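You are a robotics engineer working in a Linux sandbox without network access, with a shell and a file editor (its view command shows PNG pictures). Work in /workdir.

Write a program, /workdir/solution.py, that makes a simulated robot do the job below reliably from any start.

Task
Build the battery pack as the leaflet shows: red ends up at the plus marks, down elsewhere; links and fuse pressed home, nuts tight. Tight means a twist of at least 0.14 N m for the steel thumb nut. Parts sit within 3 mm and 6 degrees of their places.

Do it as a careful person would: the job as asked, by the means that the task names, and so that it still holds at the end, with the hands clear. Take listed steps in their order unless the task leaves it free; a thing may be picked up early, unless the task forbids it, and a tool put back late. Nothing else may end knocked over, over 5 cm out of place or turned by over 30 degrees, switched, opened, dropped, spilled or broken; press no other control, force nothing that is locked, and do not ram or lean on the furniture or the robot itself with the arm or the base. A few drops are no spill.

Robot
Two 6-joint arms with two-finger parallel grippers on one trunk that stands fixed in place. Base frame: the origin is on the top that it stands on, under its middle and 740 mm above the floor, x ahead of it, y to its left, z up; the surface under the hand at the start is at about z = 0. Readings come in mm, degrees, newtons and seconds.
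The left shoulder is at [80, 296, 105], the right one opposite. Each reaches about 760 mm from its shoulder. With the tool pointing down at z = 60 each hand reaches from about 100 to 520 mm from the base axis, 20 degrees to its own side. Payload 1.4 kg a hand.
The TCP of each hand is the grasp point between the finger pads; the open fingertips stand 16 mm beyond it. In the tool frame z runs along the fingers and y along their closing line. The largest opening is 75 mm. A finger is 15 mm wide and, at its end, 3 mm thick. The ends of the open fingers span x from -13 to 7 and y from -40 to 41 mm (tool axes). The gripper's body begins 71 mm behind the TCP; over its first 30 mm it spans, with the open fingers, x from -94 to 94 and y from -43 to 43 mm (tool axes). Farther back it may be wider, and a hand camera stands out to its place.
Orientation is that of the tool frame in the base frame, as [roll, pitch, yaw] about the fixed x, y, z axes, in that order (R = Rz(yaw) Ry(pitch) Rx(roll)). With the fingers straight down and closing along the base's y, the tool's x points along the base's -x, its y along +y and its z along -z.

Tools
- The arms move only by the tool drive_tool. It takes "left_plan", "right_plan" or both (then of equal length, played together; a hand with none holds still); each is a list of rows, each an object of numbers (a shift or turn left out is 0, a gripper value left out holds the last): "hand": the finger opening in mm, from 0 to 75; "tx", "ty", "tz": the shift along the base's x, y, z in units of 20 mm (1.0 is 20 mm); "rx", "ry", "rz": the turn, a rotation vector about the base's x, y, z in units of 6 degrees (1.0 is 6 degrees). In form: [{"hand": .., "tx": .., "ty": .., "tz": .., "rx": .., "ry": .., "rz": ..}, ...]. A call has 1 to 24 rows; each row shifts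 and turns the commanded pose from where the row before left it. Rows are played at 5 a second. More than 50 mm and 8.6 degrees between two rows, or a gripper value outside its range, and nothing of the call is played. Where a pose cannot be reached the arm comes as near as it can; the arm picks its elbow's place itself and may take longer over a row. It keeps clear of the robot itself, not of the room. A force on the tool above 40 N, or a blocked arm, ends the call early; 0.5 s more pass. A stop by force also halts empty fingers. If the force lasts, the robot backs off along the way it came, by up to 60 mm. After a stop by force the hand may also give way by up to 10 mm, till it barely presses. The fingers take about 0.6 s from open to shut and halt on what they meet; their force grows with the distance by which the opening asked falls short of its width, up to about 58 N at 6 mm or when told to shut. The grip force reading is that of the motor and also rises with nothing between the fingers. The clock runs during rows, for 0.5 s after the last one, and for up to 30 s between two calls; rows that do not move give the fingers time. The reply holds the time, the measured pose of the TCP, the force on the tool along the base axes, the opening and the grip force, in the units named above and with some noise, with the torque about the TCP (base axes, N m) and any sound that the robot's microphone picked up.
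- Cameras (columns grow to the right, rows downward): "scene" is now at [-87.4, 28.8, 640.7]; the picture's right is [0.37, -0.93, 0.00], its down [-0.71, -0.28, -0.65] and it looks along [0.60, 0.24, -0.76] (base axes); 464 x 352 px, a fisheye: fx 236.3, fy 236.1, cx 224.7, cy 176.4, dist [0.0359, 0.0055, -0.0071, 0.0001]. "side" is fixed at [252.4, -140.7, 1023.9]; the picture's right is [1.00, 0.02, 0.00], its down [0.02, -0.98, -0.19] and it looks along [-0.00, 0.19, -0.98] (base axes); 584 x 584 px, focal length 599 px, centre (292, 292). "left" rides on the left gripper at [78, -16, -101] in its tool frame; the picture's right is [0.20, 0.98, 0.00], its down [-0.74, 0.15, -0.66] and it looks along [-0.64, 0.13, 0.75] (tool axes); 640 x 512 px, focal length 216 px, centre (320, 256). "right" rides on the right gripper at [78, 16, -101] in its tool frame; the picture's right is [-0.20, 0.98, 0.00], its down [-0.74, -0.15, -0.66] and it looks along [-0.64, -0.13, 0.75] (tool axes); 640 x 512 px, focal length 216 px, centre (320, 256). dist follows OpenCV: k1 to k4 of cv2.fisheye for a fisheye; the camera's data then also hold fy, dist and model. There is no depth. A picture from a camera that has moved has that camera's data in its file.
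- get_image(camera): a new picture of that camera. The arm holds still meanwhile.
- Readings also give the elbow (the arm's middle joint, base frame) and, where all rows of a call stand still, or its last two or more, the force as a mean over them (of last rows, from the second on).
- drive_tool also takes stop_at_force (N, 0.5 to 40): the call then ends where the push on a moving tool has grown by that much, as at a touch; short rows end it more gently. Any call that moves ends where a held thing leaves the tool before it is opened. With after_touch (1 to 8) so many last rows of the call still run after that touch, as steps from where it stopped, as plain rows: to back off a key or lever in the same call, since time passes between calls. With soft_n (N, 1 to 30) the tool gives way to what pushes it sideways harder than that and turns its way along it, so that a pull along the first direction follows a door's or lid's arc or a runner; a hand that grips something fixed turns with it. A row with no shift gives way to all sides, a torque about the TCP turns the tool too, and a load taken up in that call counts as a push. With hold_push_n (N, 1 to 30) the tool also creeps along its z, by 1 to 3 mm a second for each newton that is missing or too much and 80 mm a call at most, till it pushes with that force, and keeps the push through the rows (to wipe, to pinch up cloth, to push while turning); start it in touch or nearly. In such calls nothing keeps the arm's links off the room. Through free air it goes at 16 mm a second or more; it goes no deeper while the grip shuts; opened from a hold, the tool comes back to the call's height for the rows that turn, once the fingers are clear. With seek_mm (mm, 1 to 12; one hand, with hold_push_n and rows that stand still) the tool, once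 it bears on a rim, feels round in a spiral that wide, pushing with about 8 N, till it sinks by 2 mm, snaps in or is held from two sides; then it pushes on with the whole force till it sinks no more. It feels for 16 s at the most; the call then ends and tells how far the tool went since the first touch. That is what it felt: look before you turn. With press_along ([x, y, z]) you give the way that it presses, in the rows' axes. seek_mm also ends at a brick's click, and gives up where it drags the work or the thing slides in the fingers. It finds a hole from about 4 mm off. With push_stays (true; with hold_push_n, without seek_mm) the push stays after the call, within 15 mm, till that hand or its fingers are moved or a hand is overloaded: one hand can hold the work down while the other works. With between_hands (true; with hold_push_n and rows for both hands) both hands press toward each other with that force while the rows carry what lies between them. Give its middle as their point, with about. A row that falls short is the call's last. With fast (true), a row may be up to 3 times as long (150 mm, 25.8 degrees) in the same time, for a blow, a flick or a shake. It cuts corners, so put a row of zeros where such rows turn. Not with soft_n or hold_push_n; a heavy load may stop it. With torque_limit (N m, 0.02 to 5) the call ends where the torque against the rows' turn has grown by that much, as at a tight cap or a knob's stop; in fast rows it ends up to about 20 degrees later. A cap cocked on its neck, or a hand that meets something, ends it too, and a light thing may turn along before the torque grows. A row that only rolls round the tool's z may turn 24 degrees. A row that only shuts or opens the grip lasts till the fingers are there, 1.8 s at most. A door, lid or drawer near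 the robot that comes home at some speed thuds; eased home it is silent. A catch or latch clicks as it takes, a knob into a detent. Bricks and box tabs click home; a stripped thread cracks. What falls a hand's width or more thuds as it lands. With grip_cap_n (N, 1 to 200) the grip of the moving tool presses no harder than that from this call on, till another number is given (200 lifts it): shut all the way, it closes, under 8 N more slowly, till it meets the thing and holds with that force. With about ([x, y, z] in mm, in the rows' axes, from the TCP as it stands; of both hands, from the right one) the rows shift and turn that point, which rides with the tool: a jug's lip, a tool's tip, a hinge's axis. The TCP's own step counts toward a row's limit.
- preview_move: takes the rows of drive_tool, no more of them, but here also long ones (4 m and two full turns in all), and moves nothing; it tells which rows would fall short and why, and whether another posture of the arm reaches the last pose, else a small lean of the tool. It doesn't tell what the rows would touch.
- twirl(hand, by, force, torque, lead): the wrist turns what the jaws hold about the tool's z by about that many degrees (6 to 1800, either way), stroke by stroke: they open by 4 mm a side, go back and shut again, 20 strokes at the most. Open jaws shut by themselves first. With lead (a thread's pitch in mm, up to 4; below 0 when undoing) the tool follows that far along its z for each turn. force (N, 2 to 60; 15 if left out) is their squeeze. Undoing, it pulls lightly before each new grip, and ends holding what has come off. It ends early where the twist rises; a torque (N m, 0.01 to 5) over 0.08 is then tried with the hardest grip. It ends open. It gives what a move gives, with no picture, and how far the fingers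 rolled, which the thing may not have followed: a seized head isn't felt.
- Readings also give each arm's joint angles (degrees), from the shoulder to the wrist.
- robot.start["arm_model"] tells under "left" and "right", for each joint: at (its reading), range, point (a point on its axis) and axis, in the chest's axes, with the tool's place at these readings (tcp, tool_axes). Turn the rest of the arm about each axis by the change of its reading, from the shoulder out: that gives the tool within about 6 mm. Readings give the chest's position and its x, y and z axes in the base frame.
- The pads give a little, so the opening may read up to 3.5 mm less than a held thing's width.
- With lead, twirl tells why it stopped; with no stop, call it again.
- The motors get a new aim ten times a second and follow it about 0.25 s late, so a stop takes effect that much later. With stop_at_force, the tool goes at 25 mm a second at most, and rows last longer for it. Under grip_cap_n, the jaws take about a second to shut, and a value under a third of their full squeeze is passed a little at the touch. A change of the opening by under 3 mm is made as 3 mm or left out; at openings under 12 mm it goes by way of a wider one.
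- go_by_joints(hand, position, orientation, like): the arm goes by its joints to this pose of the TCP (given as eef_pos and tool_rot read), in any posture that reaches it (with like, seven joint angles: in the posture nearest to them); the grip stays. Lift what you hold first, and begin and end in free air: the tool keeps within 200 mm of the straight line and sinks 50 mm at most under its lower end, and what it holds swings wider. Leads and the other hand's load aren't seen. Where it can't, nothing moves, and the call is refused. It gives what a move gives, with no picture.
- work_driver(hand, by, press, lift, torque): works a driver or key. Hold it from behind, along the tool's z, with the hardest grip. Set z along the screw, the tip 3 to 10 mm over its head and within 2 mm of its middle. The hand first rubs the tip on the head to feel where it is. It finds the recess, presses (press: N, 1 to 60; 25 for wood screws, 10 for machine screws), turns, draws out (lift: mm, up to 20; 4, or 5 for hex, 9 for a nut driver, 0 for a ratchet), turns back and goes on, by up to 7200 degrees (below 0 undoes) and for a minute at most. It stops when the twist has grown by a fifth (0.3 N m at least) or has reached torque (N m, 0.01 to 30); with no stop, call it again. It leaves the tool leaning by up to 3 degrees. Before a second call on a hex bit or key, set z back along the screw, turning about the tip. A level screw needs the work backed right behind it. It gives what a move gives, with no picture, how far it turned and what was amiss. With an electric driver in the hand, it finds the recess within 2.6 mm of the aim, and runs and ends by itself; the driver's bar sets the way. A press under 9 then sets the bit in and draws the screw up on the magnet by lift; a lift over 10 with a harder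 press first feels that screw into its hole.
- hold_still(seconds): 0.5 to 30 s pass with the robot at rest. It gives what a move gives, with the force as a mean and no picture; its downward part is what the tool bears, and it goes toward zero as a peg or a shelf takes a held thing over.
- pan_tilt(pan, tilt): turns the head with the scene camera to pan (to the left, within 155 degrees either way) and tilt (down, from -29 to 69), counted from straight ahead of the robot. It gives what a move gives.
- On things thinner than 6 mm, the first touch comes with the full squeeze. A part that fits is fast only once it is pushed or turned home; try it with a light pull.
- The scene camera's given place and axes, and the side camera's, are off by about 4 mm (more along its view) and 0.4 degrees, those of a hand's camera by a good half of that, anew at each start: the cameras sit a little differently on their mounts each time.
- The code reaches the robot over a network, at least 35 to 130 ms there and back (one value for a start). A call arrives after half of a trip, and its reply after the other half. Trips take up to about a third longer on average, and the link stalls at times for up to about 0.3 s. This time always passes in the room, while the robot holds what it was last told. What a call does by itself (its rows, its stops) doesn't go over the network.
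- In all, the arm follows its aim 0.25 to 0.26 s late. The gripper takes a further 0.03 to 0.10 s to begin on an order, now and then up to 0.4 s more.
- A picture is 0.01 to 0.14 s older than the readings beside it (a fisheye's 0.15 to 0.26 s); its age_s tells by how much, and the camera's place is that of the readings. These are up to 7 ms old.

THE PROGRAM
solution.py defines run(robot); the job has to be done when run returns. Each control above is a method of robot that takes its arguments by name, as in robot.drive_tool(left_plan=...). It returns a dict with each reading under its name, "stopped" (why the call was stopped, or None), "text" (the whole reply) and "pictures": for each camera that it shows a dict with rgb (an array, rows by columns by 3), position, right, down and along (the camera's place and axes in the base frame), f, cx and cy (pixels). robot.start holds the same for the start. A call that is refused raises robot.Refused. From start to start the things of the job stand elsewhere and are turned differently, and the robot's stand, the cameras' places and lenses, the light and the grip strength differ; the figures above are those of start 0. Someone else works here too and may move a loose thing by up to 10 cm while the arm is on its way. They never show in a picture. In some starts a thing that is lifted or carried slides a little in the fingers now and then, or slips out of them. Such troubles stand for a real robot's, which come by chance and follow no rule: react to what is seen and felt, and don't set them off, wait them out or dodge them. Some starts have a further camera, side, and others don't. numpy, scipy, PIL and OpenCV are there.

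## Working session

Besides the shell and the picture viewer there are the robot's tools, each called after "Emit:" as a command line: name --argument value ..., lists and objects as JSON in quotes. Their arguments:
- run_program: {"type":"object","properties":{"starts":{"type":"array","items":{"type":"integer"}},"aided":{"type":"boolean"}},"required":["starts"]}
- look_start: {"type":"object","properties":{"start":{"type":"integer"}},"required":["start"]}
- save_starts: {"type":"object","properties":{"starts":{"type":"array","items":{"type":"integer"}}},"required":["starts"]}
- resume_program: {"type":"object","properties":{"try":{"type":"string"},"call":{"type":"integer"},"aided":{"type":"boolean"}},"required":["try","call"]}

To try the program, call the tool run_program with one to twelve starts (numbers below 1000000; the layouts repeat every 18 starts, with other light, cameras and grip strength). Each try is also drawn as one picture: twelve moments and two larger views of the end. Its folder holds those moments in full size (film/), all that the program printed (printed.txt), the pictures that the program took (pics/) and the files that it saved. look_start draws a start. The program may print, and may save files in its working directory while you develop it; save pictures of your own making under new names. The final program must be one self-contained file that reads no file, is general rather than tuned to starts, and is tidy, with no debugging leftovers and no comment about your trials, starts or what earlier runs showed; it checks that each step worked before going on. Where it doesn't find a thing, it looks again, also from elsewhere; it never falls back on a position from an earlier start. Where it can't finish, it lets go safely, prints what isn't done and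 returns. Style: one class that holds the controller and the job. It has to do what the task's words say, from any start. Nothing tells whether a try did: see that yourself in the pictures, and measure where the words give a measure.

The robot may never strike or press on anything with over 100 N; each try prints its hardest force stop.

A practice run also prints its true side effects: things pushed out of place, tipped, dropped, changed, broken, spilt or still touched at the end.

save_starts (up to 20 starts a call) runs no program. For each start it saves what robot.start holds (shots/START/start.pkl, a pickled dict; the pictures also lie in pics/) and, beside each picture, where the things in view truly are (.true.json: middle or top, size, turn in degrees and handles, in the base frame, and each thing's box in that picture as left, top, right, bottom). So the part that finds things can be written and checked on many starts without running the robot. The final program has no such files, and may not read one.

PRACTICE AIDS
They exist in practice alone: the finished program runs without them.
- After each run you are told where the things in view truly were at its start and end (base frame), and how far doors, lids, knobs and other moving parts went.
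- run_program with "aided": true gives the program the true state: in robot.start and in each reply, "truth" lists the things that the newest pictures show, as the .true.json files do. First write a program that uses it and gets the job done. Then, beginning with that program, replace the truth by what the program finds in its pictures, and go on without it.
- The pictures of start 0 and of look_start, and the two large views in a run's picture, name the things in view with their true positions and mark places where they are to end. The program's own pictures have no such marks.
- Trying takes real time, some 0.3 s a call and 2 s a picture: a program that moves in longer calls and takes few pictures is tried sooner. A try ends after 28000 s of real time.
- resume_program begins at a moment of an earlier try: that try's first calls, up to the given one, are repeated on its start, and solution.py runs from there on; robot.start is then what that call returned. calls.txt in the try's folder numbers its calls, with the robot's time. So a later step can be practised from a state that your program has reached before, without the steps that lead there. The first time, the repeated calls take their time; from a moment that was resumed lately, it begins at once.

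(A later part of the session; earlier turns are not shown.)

```bash
cd /workdir && cat src/e1_motion.py
```

```text
OUT_OF_REACH = "out of reach"


class Setback(Exception):
    """A step did not go as planned; the part is looked for and tried anew."""


class Lost(Setback):
    """A part is not where it was thought to be."""

    def __init__(self, part, reason):
        super().__init__(reason)
        self.part = part


class PackBuilder:
    """Drives both arms, keeps a model of the table and builds the pack."""

    def __init__(self, robot):
        self.robot = robot
        self.random = np.random.default_rng(1)
        self.world, self.snaps = shift(320), 0
        self.arms = {hand: SimpleNamespace(
            flaws=np.zeros(len(FLAW_SPREAD)), flaw_cover=np.diag(FLAW_SPREAD ** 2), sightings=[], nudge=None,
            gains=[], part=None) for hand in HANDS}
        self.note(robot.start)
        for hand, arm in self.arms.items():
            arm.given_mount = inverse(arm.read) @ camera_frame(robot.start["pictures"][hand])
            arm.mount = arm.given_mount
        self.plus = PLUS_LAYOUT
        self.base = base_shape(self.plus)
        self.leaflet = shift(145) @ spin(y=14)
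        self.parts, self.stages, self.barred, self.relays, self.surveyed = [], [], [], {}, False

    # ------------------------------------------------------------ where the arms are

    def note(self, reply):
        """Takes the readings from a reply of the robot."""
        self.reply, self.snaps = reply, self.snaps + ("heard: snap" in reply["text"])
        for hand, arm in self.arms.items():
            rotation = Rotation.from_euler("xyz", reply[hand + "_tool_rot"], degrees=True).as_matrix()
            arm.read, arm.width = pose(reply[hand + "_eef_pos"], rotation), reply[hand + "_width"]
            arm.q = joints_for(hand, arm.read)
        return reply

    def nudge(self, hand, q):
        """What the last picture showed beyond the model of the arm; it fades as the arm moves on."""
        if self.arms[hand].nudge is None:
            return np.eye(4)
        there, miss = self.arms[hand].nudge
        return untwist(miss * np.exp(-np.sum((q - there) ** 2) / 35 ** 2))

    def tool(self, hand):
        """The true pose of the tool in the world."""
        arm = self.arms[hand]
        return inverse(self.world) @ flawed_chain(hand, arm.q, arm.flaws)[0] @ self.nudge(hand, arm.q)

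    def postures(self, hand, tools):
        """The joint readings at which the model of the arm has these tool poses."""
        flaws = self.arms[hand].flaws
        true = joints_for(hand, inverse(foot_flaw(hand, flaws)) @ self.world @ tools @ inverse(untwist(flaws[24:])))
        return true - joint_flaws(hand, true - joint_flaws(hand, true - flaws[:6], flaws), flaws)

    def aimed(self, hand, tool):
        """The joint readings for a tool pose, allowing for what the last picture showed."""
        return self.postures(hand, tool @ inverse(self.nudge(hand, self.postures(hand, tool))))

    def posture(self, hand, tool):
        q = self.aimed(hand, tool)
        if joint_room(q) < -2:
            raise Setback("the %s hand does not reach there" % hand)
        return q

    # ------------------------------------------------------------ what is in the way

    def landmarks(self):
        return [(form, np.eye(4)) for form in [self.base] + FIXTURE]

    def scenery(self):
        fixed = [(form, np.eye(4)) for form in [TABLE] + FITTINGS + ROOM]
        return fixed + [(LEAFLET, self.leaflet), (STAND, inverse(self.world))]

    def resting(self, but=None):
        """The parts that no hand holds."""
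        return [(part.form, part.frame) for part in self.parts if part is not but and part.hand is None]

    def obstacles(self, but=None):
        unseen = [] if self.surveyed else [(shape([box((-300, 200), 420, (0, 78), "mat", edges=False)]), np.eye(4))]
        return self.landmarks() + self.scenery() + self.resting(but) + unseen

    def balls(self, hand, q, width, load=None):
        """Balls that fill the arm at postures (n, 6), with a load of (shape, pose in the tool)."""
        tool, centres, lines = flawed_chain(hand, q, self.arms[hand].flaws)
        local, radii = gripper_balls(hand, round(width))
        if load is not None:
            points = load[0].points[::len(load[0].points) // 60 + 1]
            local, radii = np.vstack([local, apply(load[1], points)]), np.r_[radii, np.full(len(points), 1.5)]
        points = np.concatenate([apply(tool, local), arm_balls(centres, lines)[:, 2:]], 1)
        return apply(inverse(self.world), points), np.r_[radii, ARM_RADII[2:]]

    def load(self, hand):
        part = self.arms[hand].part
        return None if part is None else (part.form, part.in_hand)

    def gaps(self, hand, q, width, bodies):
        """Clearance of the arm with its load, at postures (n, 6), from the bodies and the other arm."""
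        other = self.arms[OTHER[hand]]
        centres, radii = self.balls(hand, q, width, self.load(hand))
        theirs, their_radii = self.balls(OTHER[hand], other.q[None], other.width, self.load(OTHER[hand]))
        gaps = clearance(centres, radii, bodies)
        near = ball_gaps(centres[:, ::6], radii[::6], theirs[0, ::3], their_radii[::3]) < 130
        gaps[near] = np.minimum(gaps[near], ball_gaps(centres[near], radii, theirs[0], their_radii))
        return gaps

    # ------------------------------------------------------------ moving

    def drive(self, hand, rows, **options):
        """Plays rows with one hand; returns why the robot stopped them, if it did."""
        reply = self.note(self.robot.drive_tool(**{hand + "_plan": rows}, **options))
        return reply["stopped"] or (OUT_OF_REACH if OUT_OF_REACH in reply["text"] else None)

    def rows_through(self, hand, postures, pace):
        """Rows that lead through these postures by at most pace mm each."""
        rows, last = [], self.arms[hand].read
        for goal in chain(hand, np.array(postures))[0]:
            step = np.r_[goal[:3, 3] - last[:3, 3], angles(goal[:3, :3] @ last[:3, :3].T)]
            count = int(max(np.linalg.norm(step[:3]) / pace, np.linalg.norm(step[3:]) / min(8, pace / 2))) + 1
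            rows += [dict(zip(("tx", "ty", "tz", "rx", "ry", "rz"), (step / count / np.repeat([20, 6], 3)).tolist()))
                     for _ in range(count)]
            last = goal
        return rows

    def follow(self, hand, postures, pace, width=None, **options):
        rows = self.rows_through(hand, postures, pace)
        if width is not None:
            rows[0]["hand"] = float(width)
        for first in range(0, len(rows), 24):
            stopped = self.drive(hand, rows[first:first + 24], **options)
            if stopped:
                return stopped
        return None

    def steps(self, hand, start, goal, pace):
        """Postures on the straight line of the joints, about pace mm apart."""
        tools = chain(hand, np.linspace(start, goal, 7))[0]
        moves = twist(inverse(tools[:-1]) @ tools[1:])
        length = 6 * max(np.linalg.norm(moves[:, :3], axis=1).max(), 4 * np.linalg.norm(moves[:, 3:], axis=1).max())
        return np.linspace(start, goal, int(length / pace) + 2)[1:]

    def route(self, hand, goal, width):
        """Postures to pass on a way to the goal that keeps clear of everything."""
        start, bodies = self.arms[hand].q, self.obstacles()
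        if goal is PARKED and not self.surveyed:
            bodies = [body for body in bodies if self.gaps(hand, start[None], width, [body])[0] > -12]
        ends = np.array([start, goal])
        end_gaps, end_places = self.gaps(hand, ends, width, bodies), chain(hand, ends)[0][:, :3, 3]
        least_room = min(1.5, joint_room(ends, width).min() - 0.5)

        def clear(q):
            away = np.linalg.norm(chain(hand, q)[0][:, None, :3, 3] - end_places, axis=2)
            needed = np.minimum(margin, (end_gaps - 1.5 + margin * away / 110).min(1))
            return (self.gaps(hand, q, width, bodies) >= needed) & (joint_room(q, width) >= least_room)

        def length(a, b):
            return np.linalg.norm((a - b) * (1, 1, 0.8, 0.6, 0.6, 0.4), axis=-1)

        def onward(here):
            for k, node in enumerate(nodes):
                yield (length(here, node) + 3, 1.5 * length(node, goal), k or None,
                       lambda node=node: node if clear(self.steps(hand, here, node, 9)).all() else None)

        middle = (start + goal) / 2
        lifts = [(0, -lift, bend * lift, tip * lift, 0, 0) for lift in (7, 15, 28) for bend, tip in ((0, 0), (-0.8, 1))]
        above = [joints_for(hand, moved(chain(hand, ends)[0], height * UP)) for height in (25, 60, 110)]
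        for margin in (13, 9, 5):
            if clear(self.steps(hand, start, goal, 9)).all():
                return [goal]
            scatter = self.random.normal(size=(100, 6)) * (22, 20, 20, 25, 20, 25)
            nodes = np.vstack([q + lifts for q in (start, middle, goal)] + above + [
                PARKED, middle - (0, 20, 10, 0, 0, 0) + scatter[:60], start + scatter[60:80] / 2, goal + scatter[80:] / 2])
            nodes = nodes[joint_room(nodes) > 1]
            nodes = np.vstack([goal, nodes[clear(nodes)]])
            found = cheapest(start, onward, 300)
            if found is not None:
                return found[1]
        raise Setback("no clear way for the %s hand" % hand)

    def travel(self, hand, goal, width=None):
        """Takes the arm through free air to a posture, slowly where that is tight, setting the opening on the way."""
        arm = self.arms[hand]
        if width is None and np.abs(goal - arm.q).max() < 1:
            return
        for stride in (3, 1):
            widest, path = max(arm.width, width or 0), []
            stops = [arm.q] + self.route(hand, goal, widest)
            for start, end in zip(stops, stops[1:]):
                steps = self.steps(hand, start, end, 12)
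                tight = self.gaps(hand, steps, widest, self.obstacles()) < 12
                path += [*steps[tight | (np.arange(len(steps))[::-1] % stride == 0)], end]
            stopped = self.follow(hand, path, 45, width)
            if stopped in (None, OUT_OF_REACH) and np.abs(goal - arm.q).max() < 5:
                return
        raise Setback("the %s hand did not get through: %s" % (hand, stopped))

    def slide(self, hand, tool, pace=10, **options):
        """Moves the tool along a straight line; returns why it was stopped, if it was."""
        start = self.tool(hand)
        count = int(apart(start, tool)[0] / 25) + 1
        path = [self.posture(hand, between(start, tool, (k + 1) / count)) for k in range(count)]
        return self.follow(hand, path, pace, **options)

    def ease_off(self, hand):
        """Lets the tool give way till it presses on nothing."""
        self.drive(hand, [{}] * 3, soft_n=1)

    def settle(self, hand, tool, across=0.5, along=1.0, point=(0, 0, TIP)):
        """Nudges the tool, against the friction of the joints, till a point of it is this near across and in height.

        Returns whether something is in the way.
        """
        before, strain = np.inf, 0.0
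        for _ in range(6):
            now = self.tool(hand)
            miss = apply(now, point) - apply(tool, point)
            size = np.linalg.norm(miss)
            if np.hypot(*miss[:2]) < across and abs(miss[2]) < along and apart(now, tool)[1] < 0.4 + across / 2:
                break
            strain += size * (size > max(3, 0.75 * before))
            if strain > 9:
                self.ease_off(hand)
                return True
            if self.slide(hand, between(now, tool, 1 if size > 2.5 else 0.65)):
                return apart(self.tool(hand), tool)[0] > 2 * across + 1
            before = size
        return False

    def park(self, hand):
        if np.abs(self.arms[hand].q - PARKED).max() > 4:
            self.travel(hand, PARKED)
```

```bash
cd /workdir && cat src/e2_look.py
```

```text
    # ------------------------------------------------------------ taking pictures

    def find_fixture(self):
        """Finds the fixture with the head's camera; this sets the world frame."""
        for pan, tilt in ((0, 60), (-20, 55), (20, 55), (0, 45)):
            self.note(self.robot.pan_tilt(pan=pan, tilt=tilt))
            picture = self.robot.get_image(camera="scene")["pictures"]["scene"]
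            found = fixture_in(make_view(picture, camera_frame(picture)), self.landmarks())
            if found.score > 0.35:
                self.world = found.frame
                return
        raise Setback("the fixture is not in sight")

    def hand_bodies(self, hand):
        """A gripper and what it holds, as bodies in the world."""
        tool, part = self.tool(hand), self.arms[hand].part
        held = [] if part is None else [(part.form, tool @ part.in_hand)]
        return [(gripper_shape(round(self.arms[hand].width)), tool)] + held

    def look(self, hand):
        """Takes a picture and works out from the fixture in it where the hand truly is."""
        arm = self.arms[hand]
        reply = self.robot.get_image(camera=hand)
        picture, self.snaps = reply["pictures"][hand], self.snaps + ("heard: snap" in reply["text"])
        arm.read = camera_frame(picture) @ inverse(arm.given_mount)
        arm.q, arm.nudge = joints_for(hand, arm.read), None
        view = make_view(picture, np.eye(4))
        view.hand, view.gain = hand, np.median(arm.gains[-9:], axis=0) if arm.gains else np.full(3, 0.85)
        slopes = flaw_slopes(hand, arm.q[None], arm.flaws)[1][0]
        cover = slopes @ arm.flaw_cover @ slopes.T + doubt(0.8, 0.15)
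        others = self.scenery() + self.resting() + self.hand_bodies(OTHER[hand])
        found = register(view, self.tool(hand), arm.mount, self.hand_bodies(hand), self.landmarks(), others, cover)
        view.cover, view.sure = found.cover, found.sure
        if found.sure:
            arm.gains.append(view.gain)
            view.gain = steady_gain(view.gain, arm.gains)
            arm.sightings.append((arm.q, self.world @ found.frame, inverse(found.cover + doubt(0.35, 0.07))))
            arm.flaws, arm.flaw_cover = fit_flaws(hand, arm.sightings[-150:], arm.flaws)
            arm.nudge = arm.q, twist(inverse(self.tool(hand)) @ found.frame)
        view.tool, view.width = self.tool(hand), arm.width
        view.frame, view.own = view.tool @ arm.mount, self.hand_bodies(hand)
        return view

    def viewpoint(self, hand, point, distance, unlike=(), width=OPEN):
        """A posture from which the camera sees the point, unlike the given directions; or None."""
        arm, cameras, ways = self.arms[hand], [], []
        aim = pose(rotation=axes(arm.mount[:3, :3].T @ (-0.3, 0, 1), (1, 0, 0)))
        for heading, lean, roll in itertools.product(range(0, 360, 30), (12, 30, 48, 66), range(0, 360, 30)):
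            way = turn((0, 0, heading)) @ turn((0, lean, 0)) @ UP
            cameras.append(pose(point + distance * way, axes(-way, (1, 0, 0))) @ spin(z=roll))
            ways.append(way)
        q, ways = self.postures(hand, np.array(cameras) @ inverse(arm.mount @ aim)), np.array(ways)
        cost = np.linalg.norm(q - arm.q, axis=1) / 60 + np.abs(q[:, 5]) / 60 + np.abs(q[:, 4] - 90) / 50 - 2 * ways[:, 2]
        for other in unlike:
            cost += 4 * np.exp(-np.sum((ways - other) ** 2, axis=1) / 0.45 ** 2)
        usable = (joint_room(q, width) > 4) & (trace(self.hand_bodies(OTHER[hand])[:1], point, ways)[2] < 0)
        order = [k for k in np.argsort(cost) if usable[k]]
        bodies = self.obstacles()
        for first in range(0, len(order), 20):
            some = order[first:first + 20]
            hidden = trace(bodies[:len(bodies) - (not self.surveyed)], point, ways[some])[0]
            good = (self.gaps(hand, q[some], width, bodies) > 15) & ((hidden > distance) | (hidden < 12))
            if good.any():
                return q[some[good.argmax()]]
        return None

    def look_at(self, hand, point, distance, unlike=()):
        """Goes to see a point, from farther off if need be; returns the view or None."""
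        width = None if self.arms[hand].part or self.arms[hand].width > OPEN - 3 else OPEN
        for extra in (0, 50, 110, 190):
            goal = self.viewpoint(hand, np.array(point, float), distance + extra, unlike, width or self.arms[hand].width)
            if goal is not None:
                self.travel(hand, goal, width)
                return self.look(hand)
        return None

    def outlooks(self, hand, spots):
        """Free postures of a hand over the table, and how well its camera sees each spot from them."""
        arm, other, count = self.arms[hand], self.arms[OTHER[hand]], 2500
        places = self.random.uniform((-290, -440, 105), (200, 440, 190), (count, 3))
        leans = self.random.normal(size=(count, 3)) * (17, 17, 0)
        tools = np.array([pose(at, turn(lean) @ turn((0, 180, 0)) @ turn((0, 0, self.random.uniform(-180, 180))))
                          for at, lean in zip(places, leans)])
        q, bodies = self.postures(hand, tools), self.obstacles()
        good = np.flatnonzero(joint_room(q, OPEN) > 4)[:300]
        good = good[self.gaps(hand, q[good], OPEN, bodies) > 15]
        balls, radii = self.balls(hand, q[good], OPEN)
        theirs, their_radii = self.balls(OTHER[hand], other.q[None], other.width)
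        qualities, screens = [], self.scenery()[1:] + self.resting()
        for tool, own in zip(tools[good], balls):
            camera = tool @ arm.mount
            ranges, rays = np.linalg.norm(spots - camera[:3, 3], axis=1), unit(spots - camera[:3, 3])
            local = rays @ camera[:3, :3]
            quality = np.clip((380 - ranges) / 170, 0, 1) * np.clip(-2.2 * rays[:, 2] - 0.7, 0, 1)
            quality *= (np.abs(local[:, :2]) < local[:, 2:] * (1.25, 1.0)).all(1)
            some = np.flatnonzero(quality)
            centres, sizes = np.vstack([own, theirs[0]]) - camera[:3, 3], np.r_[radii, their_radii] + 3
            along = rays[some] @ centres.T
            hidden = (along > sizes) & (along < ranges[some, None]) & ((centres ** 2).sum(1) - along ** 2 < sizes ** 2)
            quality[some] *= ~hidden.any(1) & (trace(screens, camera[:3, 3], rays[some])[0] > ranges[some] - 15)
            qualities.append(quality)
        return q[good], np.reshape(qualities, (len(good), len(spots)))

    def survey(self, count, about=None):
        """So many pictures that together show the workplace best, or the part of it about a point."""
        spots = grid((300, 21), (480, 33), 0) + (0, 0, 15)
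        spots = spots[[self.free_place(spot + (0, 0, 110)) for spot in spots]]
        if about is None:
            interest = 1 / (1 + (distance_to(FIXTURE[0], spots) / 150) ** 4)
        else:
            interest = np.exp(-np.sum((spots - about)[:, :2] ** 2, axis=1) / 130 ** 2)
        for hand in HANDS:
            self.park(hand)
        offers = {hand: self.outlooks(hand, spots) for hand in HANDS}
        chosen, seen, views = {hand: [] for hand in HANDS}, np.zeros(len(spots)), []
        for _ in range(count):
            gains = {hand: np.r_[offers[hand][1] @ (interest * 0.45 ** seen), 0] for hand in HANDS}
            hand = max(HANDS, key=lambda hand: gains[hand].max())
            if gains[hand].max() > 0:
                q, quality = (column[gains[hand].argmax()] for column in offers[hand])
                chosen[hand].append((q, quality @ (distance_to(self.base, spots) < 100)))
                seen += quality
                quality[:] = 0
        for hand, arm in self.arms.items():
            for width in itertools.islice(itertools.cycle((OPEN, 44, OPEN, 20)), len(chosen[hand])):
                costs = [np.linalg.norm(q - arm.q) - 20 * landmarks * (not arm.sightings) for q, landmarks in chosen[hand]]
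                with contextlib.suppress(Setback):
                    self.travel(hand, chosen[hand].pop(int(np.argmin(costs)))[0], OPEN if self.surveyed else width)
                    views.append(self.look(hand))
            self.park(hand)
        return views

    def calibrate(self, hand, views):
        """Finds from the fingers in these views how the camera truly sits on the gripper."""
        arm = self.arms[hand]
        views = [view for view in views if view.hand == hand]
        mount = fit_mount(views, moved(arm.mount, arm.flaws[24:27]))
        change, arm.mount, arm.nudge = arm.mount @ inverse(mount), mount, None
        arm.sightings = [(q, tool @ change, weight) for q, tool, weight in arm.sightings]
        arm.flaws, arm.flaw_cover = fit_flaws(hand, arm.sightings, arm.flaws)
        for view in views:
            view.own = [(form, frame @ change) for form, frame in view.own]
            view.gain = steady_gain(view.gain, arm.gains + [view.gain])

    def free_place(self, point):
        """Whether a loose part can be at this point: before the leaflet and inside nothing known."""
        local = apply(inverse(self.leaflet), point)
        behind = local[0] > 0 and abs(local[1]) < 215
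        return not behind and clearance(point[None, None], np.zeros(1), self.obstacles())[0] > 0.8

    def detect(self, views, kinds):
        """Adds the parts that are missing from the model and that these views show."""
        for kind in kinds:
            missing = NEEDED[kind] - sum(part.kind == kind for part in self.parts)
            if missing > 0:
                bodies = self.landmarks()[:1] + self.landmarks()[2:] + [(form, np.eye(4)) for form in FITTINGS] + self.resting()
                others = self.landmarks() + self.scenery() + self.resting()
                for fit in search(kind, views, bodies, others, self.free_place, missing, self.random):
                    self.parts.append(SimpleNamespace(kind=kind, form=SHAPES[kind], frame=fit.frame, flat=fit.flat,
                                                      score=fit.merit, hand=None, place=None, regrips=0, slid=False))
```

```bash
cd /workdir && cat src/e3_plan.py
```

```text
    # ------------------------------------------------------------ planning how to take and place a part

    def stances(self, kind, frames, ways, most_lean=62, most_skew=38):
        """Where either tool would be, within its reach, to hold a part at these poses in these ways."""
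        tools = symmetries(kind)[:, None] @ np.array([way.approach for way in ways])
        rises = frames[:, 2, :3] @ tools[:, :, :3, 1:3]
        turned, way, place = np.nonzero((rises[..., 1] < -np.cos(np.radians(most_lean)))
                                        & (np.abs(rises[..., 0]) < np.sin(np.radians(most_skew))))
        tools = frames[place] @ tools[turned, way]
        lean, skew = np.degrees(np.arccos(np.clip(-tools[:, 2, 2], -1, 1))), np.degrees(np.arcsin(tools[:, 2, 1]))
        cost = np.array([each.cost / 2 for each in ways])[way] + 0.6 * (lean / 45) ** 2 + (skew / 18) ** 2
        room = np.array([joint_room(joints_for(hand, self.world @ tools)) for hand in HANDS])
        gap = floor_gap(tools)
        hand, k = np.nonzero((room > 0) & (gap > 2))
        for barred in self.barred:
            cost += 1.5 * np.exp(-(((tools - barred)[:, :3] * (3, 3, 3, 0.05)) ** 2).sum((1, 2)))
        hold = hand * len(grips(kind)) + np.array([each.number for each in ways])[way[k]]
        return SimpleNamespace(place=place[k], hand=hand, way=way[k], tool=tools[k], hold=hold, leeway=np.zeros(len(k)),
                               cost=cost[k] + 4 / (room[hand, k] + 3) + 3 / gap[k])

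    def tightness(self, stances, some, ways, gap, rise, part):
        """What it costs that the ways straight down to some stances are tight; infinite where they are blocked."""
        floors = [(TABLE, np.eye(4)), (FIXTURE[0], np.eye(4))]
        bodies = [body for body in self.obstacles(part) if body[0] is not TABLE and body[0] is not FIXTURE[0]]
        costs, widths = np.full(len(some), np.inf), np.array([way.width for way in ways])[stances.way[some]]
        for side, width in set(zip(stances.hand[some], widths)):
            group = np.flatnonzero((stances.hand[some] == side) & (widths == width))
            hand, tools = HANDS[side], stances.tool[some[group]]
            q = np.array([self.postures(hand, moved(tools, height * UP)) for height in (0, rise / 4, rise / 2, rise)])
            room = joint_room(q, width + gap).min(0)
            least = np.where(room > 2, 6.0, room - 9)
            for level, opening in ((0, gap), (0, 0), (1, gap), (2, gap), (3, gap)):
                live = np.flatnonzero(least > 0.5)
                if len(live):
                    centres, radii = self.balls(hand, q[level, live], width + opening)
                    radii = radii + 3 * (radii > 12)
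                    floor = clearance(centres, radii, floors if level == 0 else [], 1.0)
                    least[live] = np.min([least[live], clearance(centres, radii, bodies, 6.0), floor + 9 * (floor > 0.3)], axis=0)
            good, stances.leeway[some[group]] = least > 0.5, least
            line = apply(tools[good], np.linspace((14, 0, -4), self.arms[hand].mount[:3, 3], 14))
            blind = clearance(line, np.full(14, 3.0), bodies, 1.0) < 0 if good.any() else 0
            costs[group[good]] = 1.5 / (least[good] + 0.5) + 3 / room[good] + 1.0 * blind
        return costs

    def open_stances(self, part, frames, ways, gap, rise, most_lean=62):
        found = self.stances(part.kind, frames, ways, most_lean)
        found.cost += self.tightness(found, np.arange(len(found.cost)), ways, gap, rise, part)
        return found

    def awkward_grips(self, part):
        """Grips for a part in a tight spot: the usual ones are jostled, and those with the most leeway live on."""
        ways = grips(part.kind)
        for scale in (1, 1, 0.5, 0.3):
            tries = ways + jostled(part.kind, ways, 400 if part.form.round.all() else 1500, scale, self.random)
            found = self.open_stances(part, squared_up(part.kind, part.frame)[None], tries, PICK_GAP, HOVER)
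            ranked = [tries[k] for k in dict.fromkeys(found.way[np.argsort(np.minimum(found.cost, 50 - found.leeway))])]
            ways = [way for k, way in enumerate(ranked) if sum(each.number == way.number for each in ranked[:k]) < 5][:30] or ways
        return ways

    def fitting_stances(self, part, frames, ways):
        """Open stances at goals. A hard push bends the wrist least at a small lean; a nut needs room to be turned."""
        fitting = FITS[part.kind]
        found = self.open_stances(part, frames, ways, RELEASE_GAP, fitting.rise, fitting.lean)
        found.cost += (fitting.pushes[0] / 21 * (found.tool[:, 2, 0] + 0.15) / 0.35) ** 2
        for side, hand in enumerate(HANDS * (part.kind == "nut")):
            own = found.hand == side
            room = joint_room(self.postures(hand, found.tool[own, None] @ [spin(z=roll) for roll in range(-120, 61, 30)]))
            found.cost[own] += (4 / (np.maximum(room, 0) + 2)).sum(1)
        return found

    def relay_stances(self, kind):
        if kind not in self.relays:
            self.relays[kind] = self.stances(kind, relay_poses(kind).frames, grips(kind), most_skew=7)
        return SimpleNamespace(**{**vars(self.relays[kind]), "cost": self.relays[kind].cost.copy()})

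    def meeting(self, part, takers):
        """The move that best passes the part in a hand to the other, which takes one of these (cost, grip); or None."""
        giver, taker = part.hand, OTHER[part.hand]
        giving, options = SimpleNamespace(tool=inverse(part.in_hand), width=part.grip.width), []
        for cost, way in takers:
            takings = symmetries(part.kind) @ way.tool
            options += zip(cost + passing_costs(giving, takings, way.width), itertools.repeat(way), takings)
        options = sorted((option for option in options if np.isfinite(option[0])), key=lambda option: option[0])[:60]
        if not options:
            return None
        count = 360000 // max(len(options), 5)
        tools, bodies = np.tile(np.eye(4), (count, 1, 1)), self.obstacles()
        tools[:, :3, :3] = Rotation.from_quat(self.random.normal(size=(count, 4))).as_matrix()
        tools[:, :3, 3] = self.random.uniform((-170, -230, 110), (70, 230, 240), (count, 3))
        tools = tools[joint_room(self.postures(giver, tools)) > 8]
        others = tools[:, None] @ part.in_hand @ [taking for _, _, taking in options]
        place, option = np.nonzero(joint_room(joints_for(taker, self.world @ others)) > 10)
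        pairs, at = {giver: tools[place], taker: others[place, option]}, tools[place, :3, 3]
        cost = at[:, 2] / 150 + 30 / (distance_to(self.base, at * (1, 1, 0)) + 30) + np.array([each[0] for each in options])[option]
        for hand, poses in pairs.items():
            local = apply(inverse(poses @ self.arms[hand].mount), grid((110, 4), (250, 7), 0))
            shown = (np.abs(local[..., :2]) < local[..., 2:] * (1.3, 1.0)).all(2).mean(1)
            cost += 2 * (1 - shown) ** 2 + 15 / np.maximum(joint_room(self.postures(hand, poses)), 1)
            cost[joint_room(self.postures(hand, poses @ shift(z=-HOVER)), OPEN) < 5] = np.inf
        for k in np.argsort(cost)[:min(150, np.isfinite(cost).sum())]:
            sets = [self.balls(hand, self.postures(hand, poses[k] @ [np.eye(4), shift(z=-HOVER)]), OPEN) for hand, poses in pairs.items()]
            apart_gaps = [ball_gaps(own[:, sizes > 12], sizes[sizes > 12], theirs[0, their_sizes > 12], their_sizes[their_sizes > 12])
                          for (own, sizes), (theirs, their_sizes) in (sets, sets[::-1])]
            if np.min(apart_gaps) > 10 and min(clearance(*balls, bodies).min() for balls in sets) > 15:
                total, way, taking = options[option[k]]
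                return SimpleNamespace(act=self.hand_over, part=part, hand=giver, tool=pairs[giver][k], grip=way,
                                       taking=taking, cost=total)
        return None

    def plan(self, parts, goals):
        """The next move on the cheapest way of one of these parts to one of the goals, or None.

        Where no one grip leads to a goal, a part is passed to the other hand at last, and before
        that put down and gripped anew, twice at most.
        """
        held, kind = parts[0] if parts[0].hand else None, parts[0].kind
        ways, frames = grips(kind), np.array([goal.frame for goal in goals])
        ends = self.fitting_stances(parts[0], frames, ways)
        direct = least_by(ends.hold, ends.cost, 2 * len(ways)).reshape(2, -1)
        last, takers = direct.copy(), {hand: [] for hand in HANDS}
        for side, hand in enumerate(HANDS * (kind in PASSED)):
            for number in np.argsort(direct[side])[:min(8, np.isfinite(direct[side]).sum())]:
                takers[hand].append((direct[side, number], ways[number]))
                last[1 - side] = np.minimum(last[1 - side], direct[side, number] + costs_to_pass(kind, number))
        if held is None:
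            awkward = (self.plan_relays([part], self.awkward_grips(part), last.ravel()) for part in parts)
            return self.plan_relays(parts, ways, last.ravel()) or next(filter(None, awkward), None)
        own, moves = present_grip(held), []
        ends = self.fitting_stances(held, frames, own)
        for k in np.flatnonzero((ends.hand == HANDS.index(held.hand)) & np.isfinite(ends.cost)):
            moves.append(SimpleNamespace(act=self.fit_in, part=held, hand=held.hand, tool=ends.tool[k],
                                         goal=goals[ends.place[k]], cost=ends.cost[k] - held.regrips))
        if min((move.cost for move in moves), default=np.inf) > direct.min() + PASSING_COST:
            moves += [self.meeting(held, takers[OTHER[held.hand]]), self.plan_relays(parts, own, last.ravel())]
        return min(filter(None, moves), key=lambda move: move.cost, default=None) or self.shedding(held)

    def shedding(self, part):
        """The move that leaves the part in a hand on a free spot of the mat just as it hangs there, or None."""
        frames, reach = [], np.linalg.norm(part.form.most - part.form.least) / 2
        spots = grid((60, 7), (300, 21), 0) - (210, 0, -4)
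        spots = spots[clearance(spots[:, None], np.array([reach]), self.landmarks() + self.scenery()[1:] + self.resting()) > 0]
        for heading in (-60, 0, 60):
            frame = spin(z=heading) @ spin(y=175) @ part.in_hand
            height = DROP + max(TIP, -apply(frame, part.form.points)[:, 2].min())
            frames += [moved(frame, (x, y, height)) for x, y, _ in spots]
        found = self.open_stances(part, np.reshape(frames, (-1, 4, 4)), present_grip(part), PICK_GAP, HOVER)
        found.cost[found.hand != HANDS.index(part.hand)] = np.inf
        if not np.isfinite(found.cost).any():
            return None
        tool = found.tool[found.cost.argmin()]
        return SimpleNamespace(act=self.put_down, part=part, hand=part.hand, tool=tool, rest=None, cost=np.inf)

    def plan_relays(self, parts, own, last):
        """The cheapest pick of one of these parts or, for a part in a hand, the cheapest place to put it down.

        last is what it costs to bring the part to its goal from each hold without putting it down.
        """
        held, kind = parts[0] if parts[0].hand else None, parts[0].kind
        spots, relays = relay_poses(kind), self.relay_stances(kind)
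        tables, tested = [(relays, grips(kind))], np.zeros(len(spots.falls), bool)
        if held:
            starts = [self.stances(kind, moved(spots.frames, DROP * UP), own, most_skew=7)]
            starts[0].cost[starts[0].hand != HANDS.index(held.hand)] = np.inf
            tables.append((starts[0], own))
        else:
            starts = [self.open_stances(part, squared_up(kind, part.frame)[None], own, PICK_GAP, HOVER) for part in parts]
        tolls = RELAY_COST + (spots.falls != np.arange(len(tested)))
        for _ in range(200):
            # onward[n] is the cost from each hold to a goal by n relays; leaving[n] that from each relay pose.
            onward, leaving = [last], []
            for _ in range(2):
                leaving.append(least_by(relays.place, relays.cost + onward[-1][relays.hold], len(tested))[spots.falls] + tolls)
                onward.append(least_by(relays.hold, relays.cost + leaving[-1][relays.place], len(last)))
            totals = [start.cost + (np.array(leaving)[:, start.place] if held else np.array(onward)[:, start.hold]) for start in starts]
            best = int(np.argmin([total.min(initial=np.inf) for total in totals]))
            if not np.isfinite(totals[best].min(initial=np.inf)):
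                return None
            left, k = np.unravel_index(totals[best].argmin(), totals[best].shape)
            start, stops = starts[best], []
            hold = start.hold[k]
            for n in reversed(range(left + bool(held))):
                stop = start.place[k] if held and not stops else relays.place[
                    np.argmin(np.where(relays.hold == hold, relays.cost + leaving[n][relays.place], np.inf))]
                stops += [stop, spots.falls[stop]]
                hold = relays.hold[np.argmin(np.where(relays.place == stops[-1], relays.cost + onward[n][relays.hold], np.inf))]
            if tested[stops].all():
                return SimpleNamespace(act=self.put_down if held else self.pick, part=parts[best], hand=HANDS[start.hand[k]],
                                       tool=start.tool[k], grip=own[start.way[k]], cost=totals[best].min(),
                                       rest=spots.frames[stops[1]] if held else None)
            self.test_relay(parts[best], next(stop for stop in stops if not tested[stop]), tables, tested)
        return None

    def test_relay(self, part, stop, tables, tested):
        """Adds to the stances at a relay pose what the things about it cost."""
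        bodies = self.resting(part) + self.scenery()[1:]
        points = apply(relay_poses(part.kind).frames[stop], part.form.points[::5])
        free = clearance(points[None], np.zeros(len(points)), bodies)[0] > 14
        for stances, ways in tables:
            some = np.flatnonzero((stances.place == stop) & np.isfinite(stances.cost))
            stances.cost[some] += self.tightness(stances, some, ways, PICK_GAP, HOVER, part) - 0.4 if free else np.inf
        tested[stop] = True
```

```bash
cd /workdir && cat src/e4_handle.py src/e5_job.py
```

```text
    # ------------------------------------------------------------ keeping track of parts

    def fit_to(self, part, frame, near, far, views):
        """Fits a part to views that were taken with both hands where they are now."""
        for view in views:
            view.own = [self.hand_bodies(hand)[0] for hand in HANDS]
        return refit(part.kind, frame, near, far, views, self.landmarks() + self.scenery() + self.resting(part), self.random)

    def sight(self, part, view):
        """Fits a part anew to a fresh view of an empty hand; returns how it moved, or None if it is not there."""
        frame, level = part.frame, (0.25, 0.25) if part.flat else (0.8, 2)
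        near, far = (doubt(slack / 2, slack / 3) if part.hand else level_doubt(frame, slack, *level, 2 * slack) for slack in (1.5, 5))
        found = self.fit_to(part, frame, near, far, [view])
        if found.good:
            part.frame = found.frame
        elif found.absent and not part.hand:
            return None
        return part.frame @ inverse(frame)

    def follow_load(self, hand, views, slack):
        """Fits the part in a hand to views, and notes if it has slid between the pads by much more than the slack."""
        part, tool = self.arms[hand].part, self.tool(hand)
        near, far = (carry_cover(doubt(slide, 0.2, slide, 0.3, 2 * slide, 0.3), pose(-PAD_MIDDLE) @ part.in_hand)
                     for slide in (slack, 3.5))
        found = self.fit_to(part, tool @ part.in_hand, near, far, views)
        if found.good:
            part.in_hand, part.slid = inverse(tool) @ found.frame, len(views) == 1 and (part.slid or found.far)

    def check_hold(self, hand):
        """Raises a setback if the hand has lost its part."""
        arm = self.arms[hand]
        part = arm.part
        if not holds(arm.width, part.grip):
            part.frame, part.hand, arm.part = self.tool(hand) @ part.in_hand, None, None
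            raise Lost(part, "the %s is not in the %s hand" % (part.kind, hand))

    def look_with_load(self, hand, slack=0.2):
        self.check_hold(hand)
        self.follow_load(hand, [self.look(hand)], slack)

    def inspect(self, hand):
        """Looks at the part in a hand with the other hand too, which tells how it sits along the first one's view."""
        part, views = self.arms[hand].part, [self.look(hand)]
        frame = self.tool(hand) @ part.in_hand
        point = apply(frame, lower_end(part.form, frame))
        with contextlib.suppress(Setback):
            views += filter(None, [self.look_at(OTHER[hand], point, 160, [unit(views[0].frame[:3, 3] - point)])])
        self.follow_load(hand, [view for view in views if view.sure or view.hand == hand], 1.5)
        part.slid = False
        self.park(OTHER[hand])

    def close_views(self, point, count):
        views = []
        for hand in sorted(HANDS, key=lambda hand: abs(apply(self.world, point)[1] - ARM_FOOT[hand][1])):
            with contextlib.suppress(Setback):
                self.park(OTHER[hand])
                while len(views) < count:
                    view = self.look_at(hand, point, 150, [unit(view.frame[:3, 3] - point) for view in views])
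                    if view is None:
                        break
                    views.append(view)
            if len(views) == count:
                break
        return views

    def missing(self):
        return [kind for kind in NEEDED if sum(part.kind == kind for part in self.parts) < NEEDED[kind]]

    def find_again(self, part):
        """Forgets where a part was and looks for it there, then about there, then everywhere."""
        point = apply(part.frame, middle_of(part.form))
        point[2] = min(point[2], 40 if distance_to(self.base, point[None] * (1, 1, 0))[0] > 15 else 100)
        views = self.close_views(point, 3)
        self.parts, count = [other for other in self.parts if other is not part], len(self.parts)
        for more in (0, 8, 20):
            views += self.survey(more, point if more < 20 else None) if more else []
            self.detect(views, [part.kind])
            if len(self.parts) >= count:
                return

    # ------------------------------------------------------------ taking and leaving parts

    def set_width(self, hand, width):
        self.drive(hand, [{"hand": float(min(width, OPEN))}])

    def withdraw(self, hand, distance, way=UP):
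        """Moves the tool straight away, as much of this distance as the arm reaches."""
        for share in (1, 0.6, 0.3):
            with contextlib.suppress(Setback):
                return self.slide(hand, moved(self.tool(hand), share * distance * way), 14)

    def close_in(self, hand, part, grip, planned, way):
        """Comes at a part from this side, aiming by the hand's camera, and shuts; returns its pose in the tool."""
        tool = planned
        self.travel(hand, self.posture(hand, moved(tool, HOVER * way)), min(OPEN, grip.width + PICK_GAP))
        try:
            for distance in (14, 0, 0):
                change = self.sight(part, self.look(hand))
                if change is None:
                    raise Lost(part, "the %s is not where it was" % part.kind)
                tool = change @ tool
                if np.any(np.greater(apart(tool, planned), (7, 12))):
                    raise Setback("the %s lies a little elsewhere" % part.kind)
                if distance:
                    self.settle(hand, moved(tool, HOVER * way), 2.0, 5.0 if way is UP else 2.0)
                if self.settle(hand, moved(tool, distance * way), *((1.2, 3.0 if way is UP else 1.2) if distance else (0.7, 0.7))):
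                    raise Setback("the way to the %s is blocked" % part.kind)
            self.set_width(hand, 0)
            if not holds(self.arms[hand].width, grip):
                self.set_width(hand, grip.width + PICK_GAP)
                raise Lost(part, "the %s hand missed the %s" % (hand, part.kind))
        except Setback:
            self.withdraw(hand, HOVER - np.dot(self.tool(hand)[:3, 3] - tool[:3, 3], way), way)
            raise
        return untwist(twist(inverse(self.tool(hand)) @ tool) * IN_PADS) @ inverse(grip.tool)

    def pick(self, move):
        hand, part = move.hand, move.part
        self.park(OTHER[hand])
        part.in_hand = self.close_in(hand, part, move.grip, move.tool, UP)
        self.arms[hand].part, part.hand, part.grip, part.slid = part, hand, move.grip, not part.flat
        self.look_with_load(hand, 0.7)
        self.withdraw(hand, HOVER)
        self.look_with_load(hand, 0.5)

    def hand_over(self, move):
        """Holds a part out in the air for the other hand, which takes it from another side."""
        giver, taker, part = move.hand, OTHER[move.hand], move.part
        self.travel(giver, self.posture(giver, move.tool))
        self.look_with_load(giver)
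        part.frame, part.regrips = self.tool(giver) @ part.in_hand, part.regrips + 1
        tool = part.frame @ move.taking
        part.in_hand = self.close_in(taker, part, move.grip, tool, -tool[:3, 2])
        self.set_width(giver, part.grip.width + PICK_GAP)
        self.arms[giver].part, self.arms[taker].part, part.hand, part.grip = None, part, taker, move.grip
        self.withdraw(giver, HOVER, -self.tool(giver)[:3, 2])
        self.park(giver)
        self.look_with_load(taker, 0.7)

    def let_go(self, hand, gap):
        arm = self.arms[hand]
        part = arm.part
        part.frame, part.hand, arm.part = self.tool(hand) @ part.in_hand, None, None
        self.set_width(hand, part.grip.width + gap)
        self.withdraw(hand, HOVER)

    def tool_over(self, hand, frame, height):
        """The pose of the tool that holds its part this high over a pose."""
        return moved(frame @ inverse(self.arms[hand].part.in_hand), height * UP)

    def load_miss(self, hand, frame):
        """How far the lowest end of the part in a hand is from where it is at this pose."""
        part = self.arms[hand].part
        end = lower_end(part.form, frame)
        return apply(self.tool(hand) @ part.in_hand, end) - apply(frame, end)

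    def line_up(self, hand, frame, height, across):
        """Brings the part in a hand this high over a pose, till a picture shows it this near across."""
        part = self.arms[hand].part
        for _ in range(4):
            end = apply(part.in_hand, lower_end(part.form, frame))
            self.settle(hand, self.tool_over(hand, frame, height), across, 1.0, end)
            self.look_with_load(hand)
            miss = self.load_miss(hand, frame)
            if np.hypot(*miss[:2]) < 1.3 * across and abs(miss[2] - height) < 1.6:
                return

    def bring_over(self, hand, frame, height):
        self.park(OTHER[hand])
        self.travel(hand, self.posture(hand, self.tool_over(hand, frame, height)))
        self.look_with_load(hand)
        if self.arms[hand].part.slid:
            self.inspect(hand)

    def put_down(self, move):
        """Leaves the part in a hand on the table, to be gripped anew."""
        hand, part = move.hand, move.part
        frame = moved(move.tool @ part.in_hand, -DROP * UP)
        self.bring_over(hand, frame, HOVER + DROP)
        self.line_up(hand, frame, 5, 2.0)
        self.slide(hand, self.tool_over(hand, frame, -1.0), 3)
        self.let_go(hand, PICK_GAP)
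        part.frame, part.flat, part.regrips = frame if move.rest is None else move.rest, True, part.regrips + 1
        if move.rest is None or self.sight(part, self.look(hand)) is None:
            raise Lost(part, "the %s did not stay as it was put" % part.kind)

    # ------------------------------------------------------------ fitting parts into the pack

    def push(self, hand, frame, force, rows=8, **options):
        """Pushes the part in a hand straight down with this force and eases off; returns its height over its place."""
        tool = self.tool(hand)
        ends = chain(hand, self.postures(hand, np.array([tool, moved(tool, -5 * UP)])))[0][:, :3, 3]
        self.drive(hand, [{}] * rows, hold_push_n=force, press_along=unit(ends[1] - ends[0]).tolist(), **options)
        self.ease_off(hand)
        self.look_with_load(hand)
        return self.load_miss(hand, frame)[2]

    def sink(self, hand, frame, height):
        """Lowers the part in a hand toward this height over its place; returns the height that it has then."""
        self.slide(hand, self.tool_over(hand, frame, height), 3)
        self.look_with_load(hand)
        return self.load_miss(hand, frame)[2]

    def enter(self, hand, frame, fitting):
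        """Gets the part in a hand past the rim of its place; returns whether it did."""
        kind, inside = self.arms[hand].part.kind, fitting.entry - fitting.bite
        self.line_up(hand, frame, fitting.entry + 2.5, 0.4)
        height = self.sink(hand, frame, fitting.entry - 4.5)
        if height > inside and kind in LATCHED:
            height = self.push(hand, frame, fitting.pushes[0])
        if height > inside and not self.snaps:
            height = self.push(hand, frame, fitting.pushes[0], 2, seek_mm=2.5)
            height -= 0.6 * (np.hypot(*self.load_miss(hand, frame)[:2]) < 1.2)
        return height <= inside or self.snaps > 0

    def press_home(self, hand, frame, fitting):
        """Takes the part in a hand from inside its rim down to its place; returns whether it got there."""
        latched, height = self.arms[hand].part.kind in LATCHED, self.load_miss(hand, frame)[2]
        while height > 6 and not latched:
            aim = max(height - 11, 2)
            height = self.sink(hand, frame, aim)
            if height > aim + 3:
                break
        for force in fitting.pushes:
            if self.snaps:
                break
            height = self.push(hand, frame, force)
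            if height < 1.5 and not latched:
                break
        return self.snaps > 0 or height < (2.5 if latched else 4.5)

    def fit_in(self, move):
        """Feels the part in a hand into its place, presses or turns it home and lets go."""
        hand, part, fitting = move.hand, move.part, FITS[move.part.kind]
        frame = move.tool @ part.in_hand
        for _ in range(3):
            self.bring_over(hand, frame, fitting.rise)
            self.snaps = 0
            if self.enter(hand, frame, fitting) and (part.kind == "nut" or self.press_home(hand, frame, fitting)):
                break
            self.withdraw(hand, fitting.rise - self.load_miss(hand, frame)[2])
            part.slid = True
        else:
            raise Setback("the %s does not go into its place" % part.kind)
        fast = self.snaps > 0 or part.kind == "nut"
        tight = part.kind != "nut" or self.tighten(hand, frame)
        self.let_go(hand, RELEASE_GAP)
        seated = self.seated(part, frame, self.look(hand))
        if not seated and not fast:
            raise Lost(part, "the %s does not sit in its place" % part.kind)
        part.frame, part.place, move.goal.part, move.goal.done = frame, move.goal, part, seated and tight

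    def seated(self, part, frame, view):
        """Whether a view leaves no doubt that a part that was let go sits at this pose."""
        found = self.fit_to(part, frame, level_doubt(frame, 0.4, 1, 1, 1), level_doubt(frame, 0.5, 5, 3, 2), [view])
        return not found.absent and not (found.good and found.frame[2, 3] - frame[2, 3] > 3)

    def roll_range(self, hand, frame, tool):
        """The rolls about a stud, from the most to the least, that the tool can make from this pose on a nut."""
        part, rolls = self.arms[hand].part, 7.5 * np.arange(-32, 33)
        tools = frame @ [spin(z=roll) for roll in rolls] @ inverse(frame) @ tool
        good = joint_room(self.postures(hand, moved(tools, 5 * UP))) > 1.5
        centres, radii = self.balls(hand, self.postures(hand, tools), part.grip.width + PICK_GAP)
        good &= clearance(centres, radii + 6 * (radii > 12), self.obstacles(part)) > 0.5
        ends = np.r_[-1, np.flatnonzero(~good & (rolls != 0)), len(rolls)]
        return rolls[ends[ends < 32].max() + 1:ends[ends > 32].min()][::-1]

    def roll(self, hand, frame, tool, rolls, pace=16, **options):
        """Turns the tool about a stud through these rolls; returns why it was stopped, if it was."""
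        path = [self.aimed(hand, frame @ spin(z=roll) @ inverse(frame) @ tool) for roll in rolls]
        return self.follow(hand, path, pace, **options) if path else None

    def tighten(self, hand, frame):
        """Runs the nut in a hand down its stud, stroke by stroke; returns whether it is tight.

        Where a stroke ends on the torque, a slow one with a fresh grip and more torque has to end so too.
        """
        part, height, snug, stops = self.arms[hand].part, self.load_miss(hand, frame)[2], False, 0
        grip, tool = frame @ part.grip.usual, moved(self.tool(hand), -0.7 * UP)
        rolls = self.roll_range(hand, frame, grip)

        def rolled():
            return rolls.mean() + angles(self.tool(hand)[:3, :3] @ (turn(rolls.mean() * UP) @ grip[:3, :3]).T)[2]

        stroke = rolls[rolls < 0]
        for _ in range(50):
            start = rolled()
            stopped = self.roll(hand, frame, tool, stroke, 4 if snug else 16, torque_limit=TIGHT if snug else SNUG)
            height -= (start - rolled()) * PITCH / 360
            twisted = "torque" in (stopped or "")
            stops += twisted
            if twisted and height > 3:
                start, twisted = rolled(), False
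                self.roll(hand, frame, tool, rolls[rolls > start][::-1])
                height += (rolled() - start) * PITCH / 360
            if twisted and snug or stops > 4 or height < -4:
                return twisted
            self.set_width(hand, part.grip.width + PICK_GAP)
            tool, snug = moved(grip, max(0, height) * UP), twisted
            self.roll(hand, frame, tool, rolls[rolls > rolled()][::-1])
            self.look(hand)
            with contextlib.suppress(Setback):
                self.settle(hand, frame @ spin(z=rolls[0]) @ inverse(frame) @ tool, 0.8, 0.8)
            self.set_width(hand, 0)
            stroke = rolls[1:7 if snug else None]
        return False

    # ------------------------------------------------------------ the job

    def prepare(self):
        """Finds the fixture, calibrates both hands and finds the parts."""
        self.find_fixture()
        views = self.survey(20)
        for hand in HANDS:
            self.calibrate(hand, views)
        leaflet = leaflet_in(views)
        self.leaflet, self.surveyed = self.leaflet if leaflet is None else leaflet, True
        self.detect(views, LOOKS)
        self.plus = plus_marks(views, self.scenery() + self.resting())
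        self.base = base_shape(self.plus)
        self.stages = self.leaflet_steps()

    def leaflet_steps(self):
        """The steps of the leaflet: a name, a kind of part and the places that it goes to."""
        upright = [shift(x, y, SEAT_FLOOR) for (x, y), plus in zip(SEATS, self.plus) if plus]
        inverted = [shift(x, y, SEAT_FLOOR + 65) @ UPSIDE_DOWN for (x, y), plus in zip(SEATS, self.plus) if not plus]
        stages = [("cells, red end up", "cell", upright), ("cells, red end down", "cell", inverted),
                  ("cell holder", "holder", [shift(z=SHOULDER)]),
                  ("links", "link", [shift(0, y, SHOULDER + 8) for y in ROWS]),
                  ("spacers", "spacer", [shift(0, y, SHOULDER + 8) for y in STUDS]),
                  ("board", "board", [shift(z=SHOULDER + 22)]),
                  ("nuts", "nut", [shift(0, y, SHOULDER + 23.6) for y in STUDS]),
                  ("fuse", "fuse", [shift(0, FUSE_Y, SHOULDER + 31.6) @ spin(z=90)])]
        return [SimpleNamespace(name=name, kind=kind, goals=[SimpleNamespace(frame=frame, part=None, done=False) for frame in frames])
                for name, kind, frames in stages]

    def advance(self, kind, goals):
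        """Makes one move toward filling one of these goals."""
        parts = [part for part in self.parts if part.kind == kind and part.place is None]
        if not parts:
            self.detect(self.survey(20), [kind])
            raise Setback("a %s had to be looked for again" % kind)
        strays = [part for part in parts if distance_to(self.base, part.frame[None, :3, 3] * (1, 1, 0) + 20 * UP)[0] < 5]
        parts = [part for part in parts if part.hand] or strays or parts
        move = self.plan(parts, goals)
        if move is None:
            raise Lost(parts[0], "no way to handle the %s" % kind)
        try:
            move.act(move)
        except Setback:
            self.barred.append(move.tool)
            raise

    def complete(self, stage):
        """Works at a step of the leaflet; returns whether all its parts are in."""
        patience = 6 + 2 * len(stage.goals)
        for _ in range(4 * patience):
            goals = [goal for goal in stage.goals if goal.part is None]
            if not goals or not patience:
                return not goals
            try:
                self.advance(stage.kind, goals)
            except Setback as trouble:
                print("Trying anew: %s." % trouble)
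                patience -= 1
                if isinstance(trouble, Lost) and trouble.part.hand is None:
                    with contextlib.suppress(Setback):
                        self.find_again(trouble.part)
        return False

    def finish(self):
        """Puts down what a hand still holds, takes both hands clear and tells what is not done."""
        for hand, arm in self.arms.items():
            with contextlib.suppress(Setback):
                move = arm.part and self.shedding(arm.part)
                if move:
                    self.put_down(move)
        for hand in HANDS:
            with contextlib.suppress(Setback):
                self.park(hand)
        undone = [stage.name for stage in self.stages or self.leaflet_steps() if not all(goal.done for goal in stage.goals)]
        print("Not done: %s." % "; ".join(undone) if undone else "The battery pack is built.")

    def assemble(self):
        for stage in self.stages:
            if not self.complete(stage):
                break
        self.finish()

    def build(self):
        try:
            self.prepare()
        except Setback as trouble:
            print("Cannot begin: %s." % trouble)
        self.assemble()


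def run(robot):
    PackBuilder(robot).build()
```

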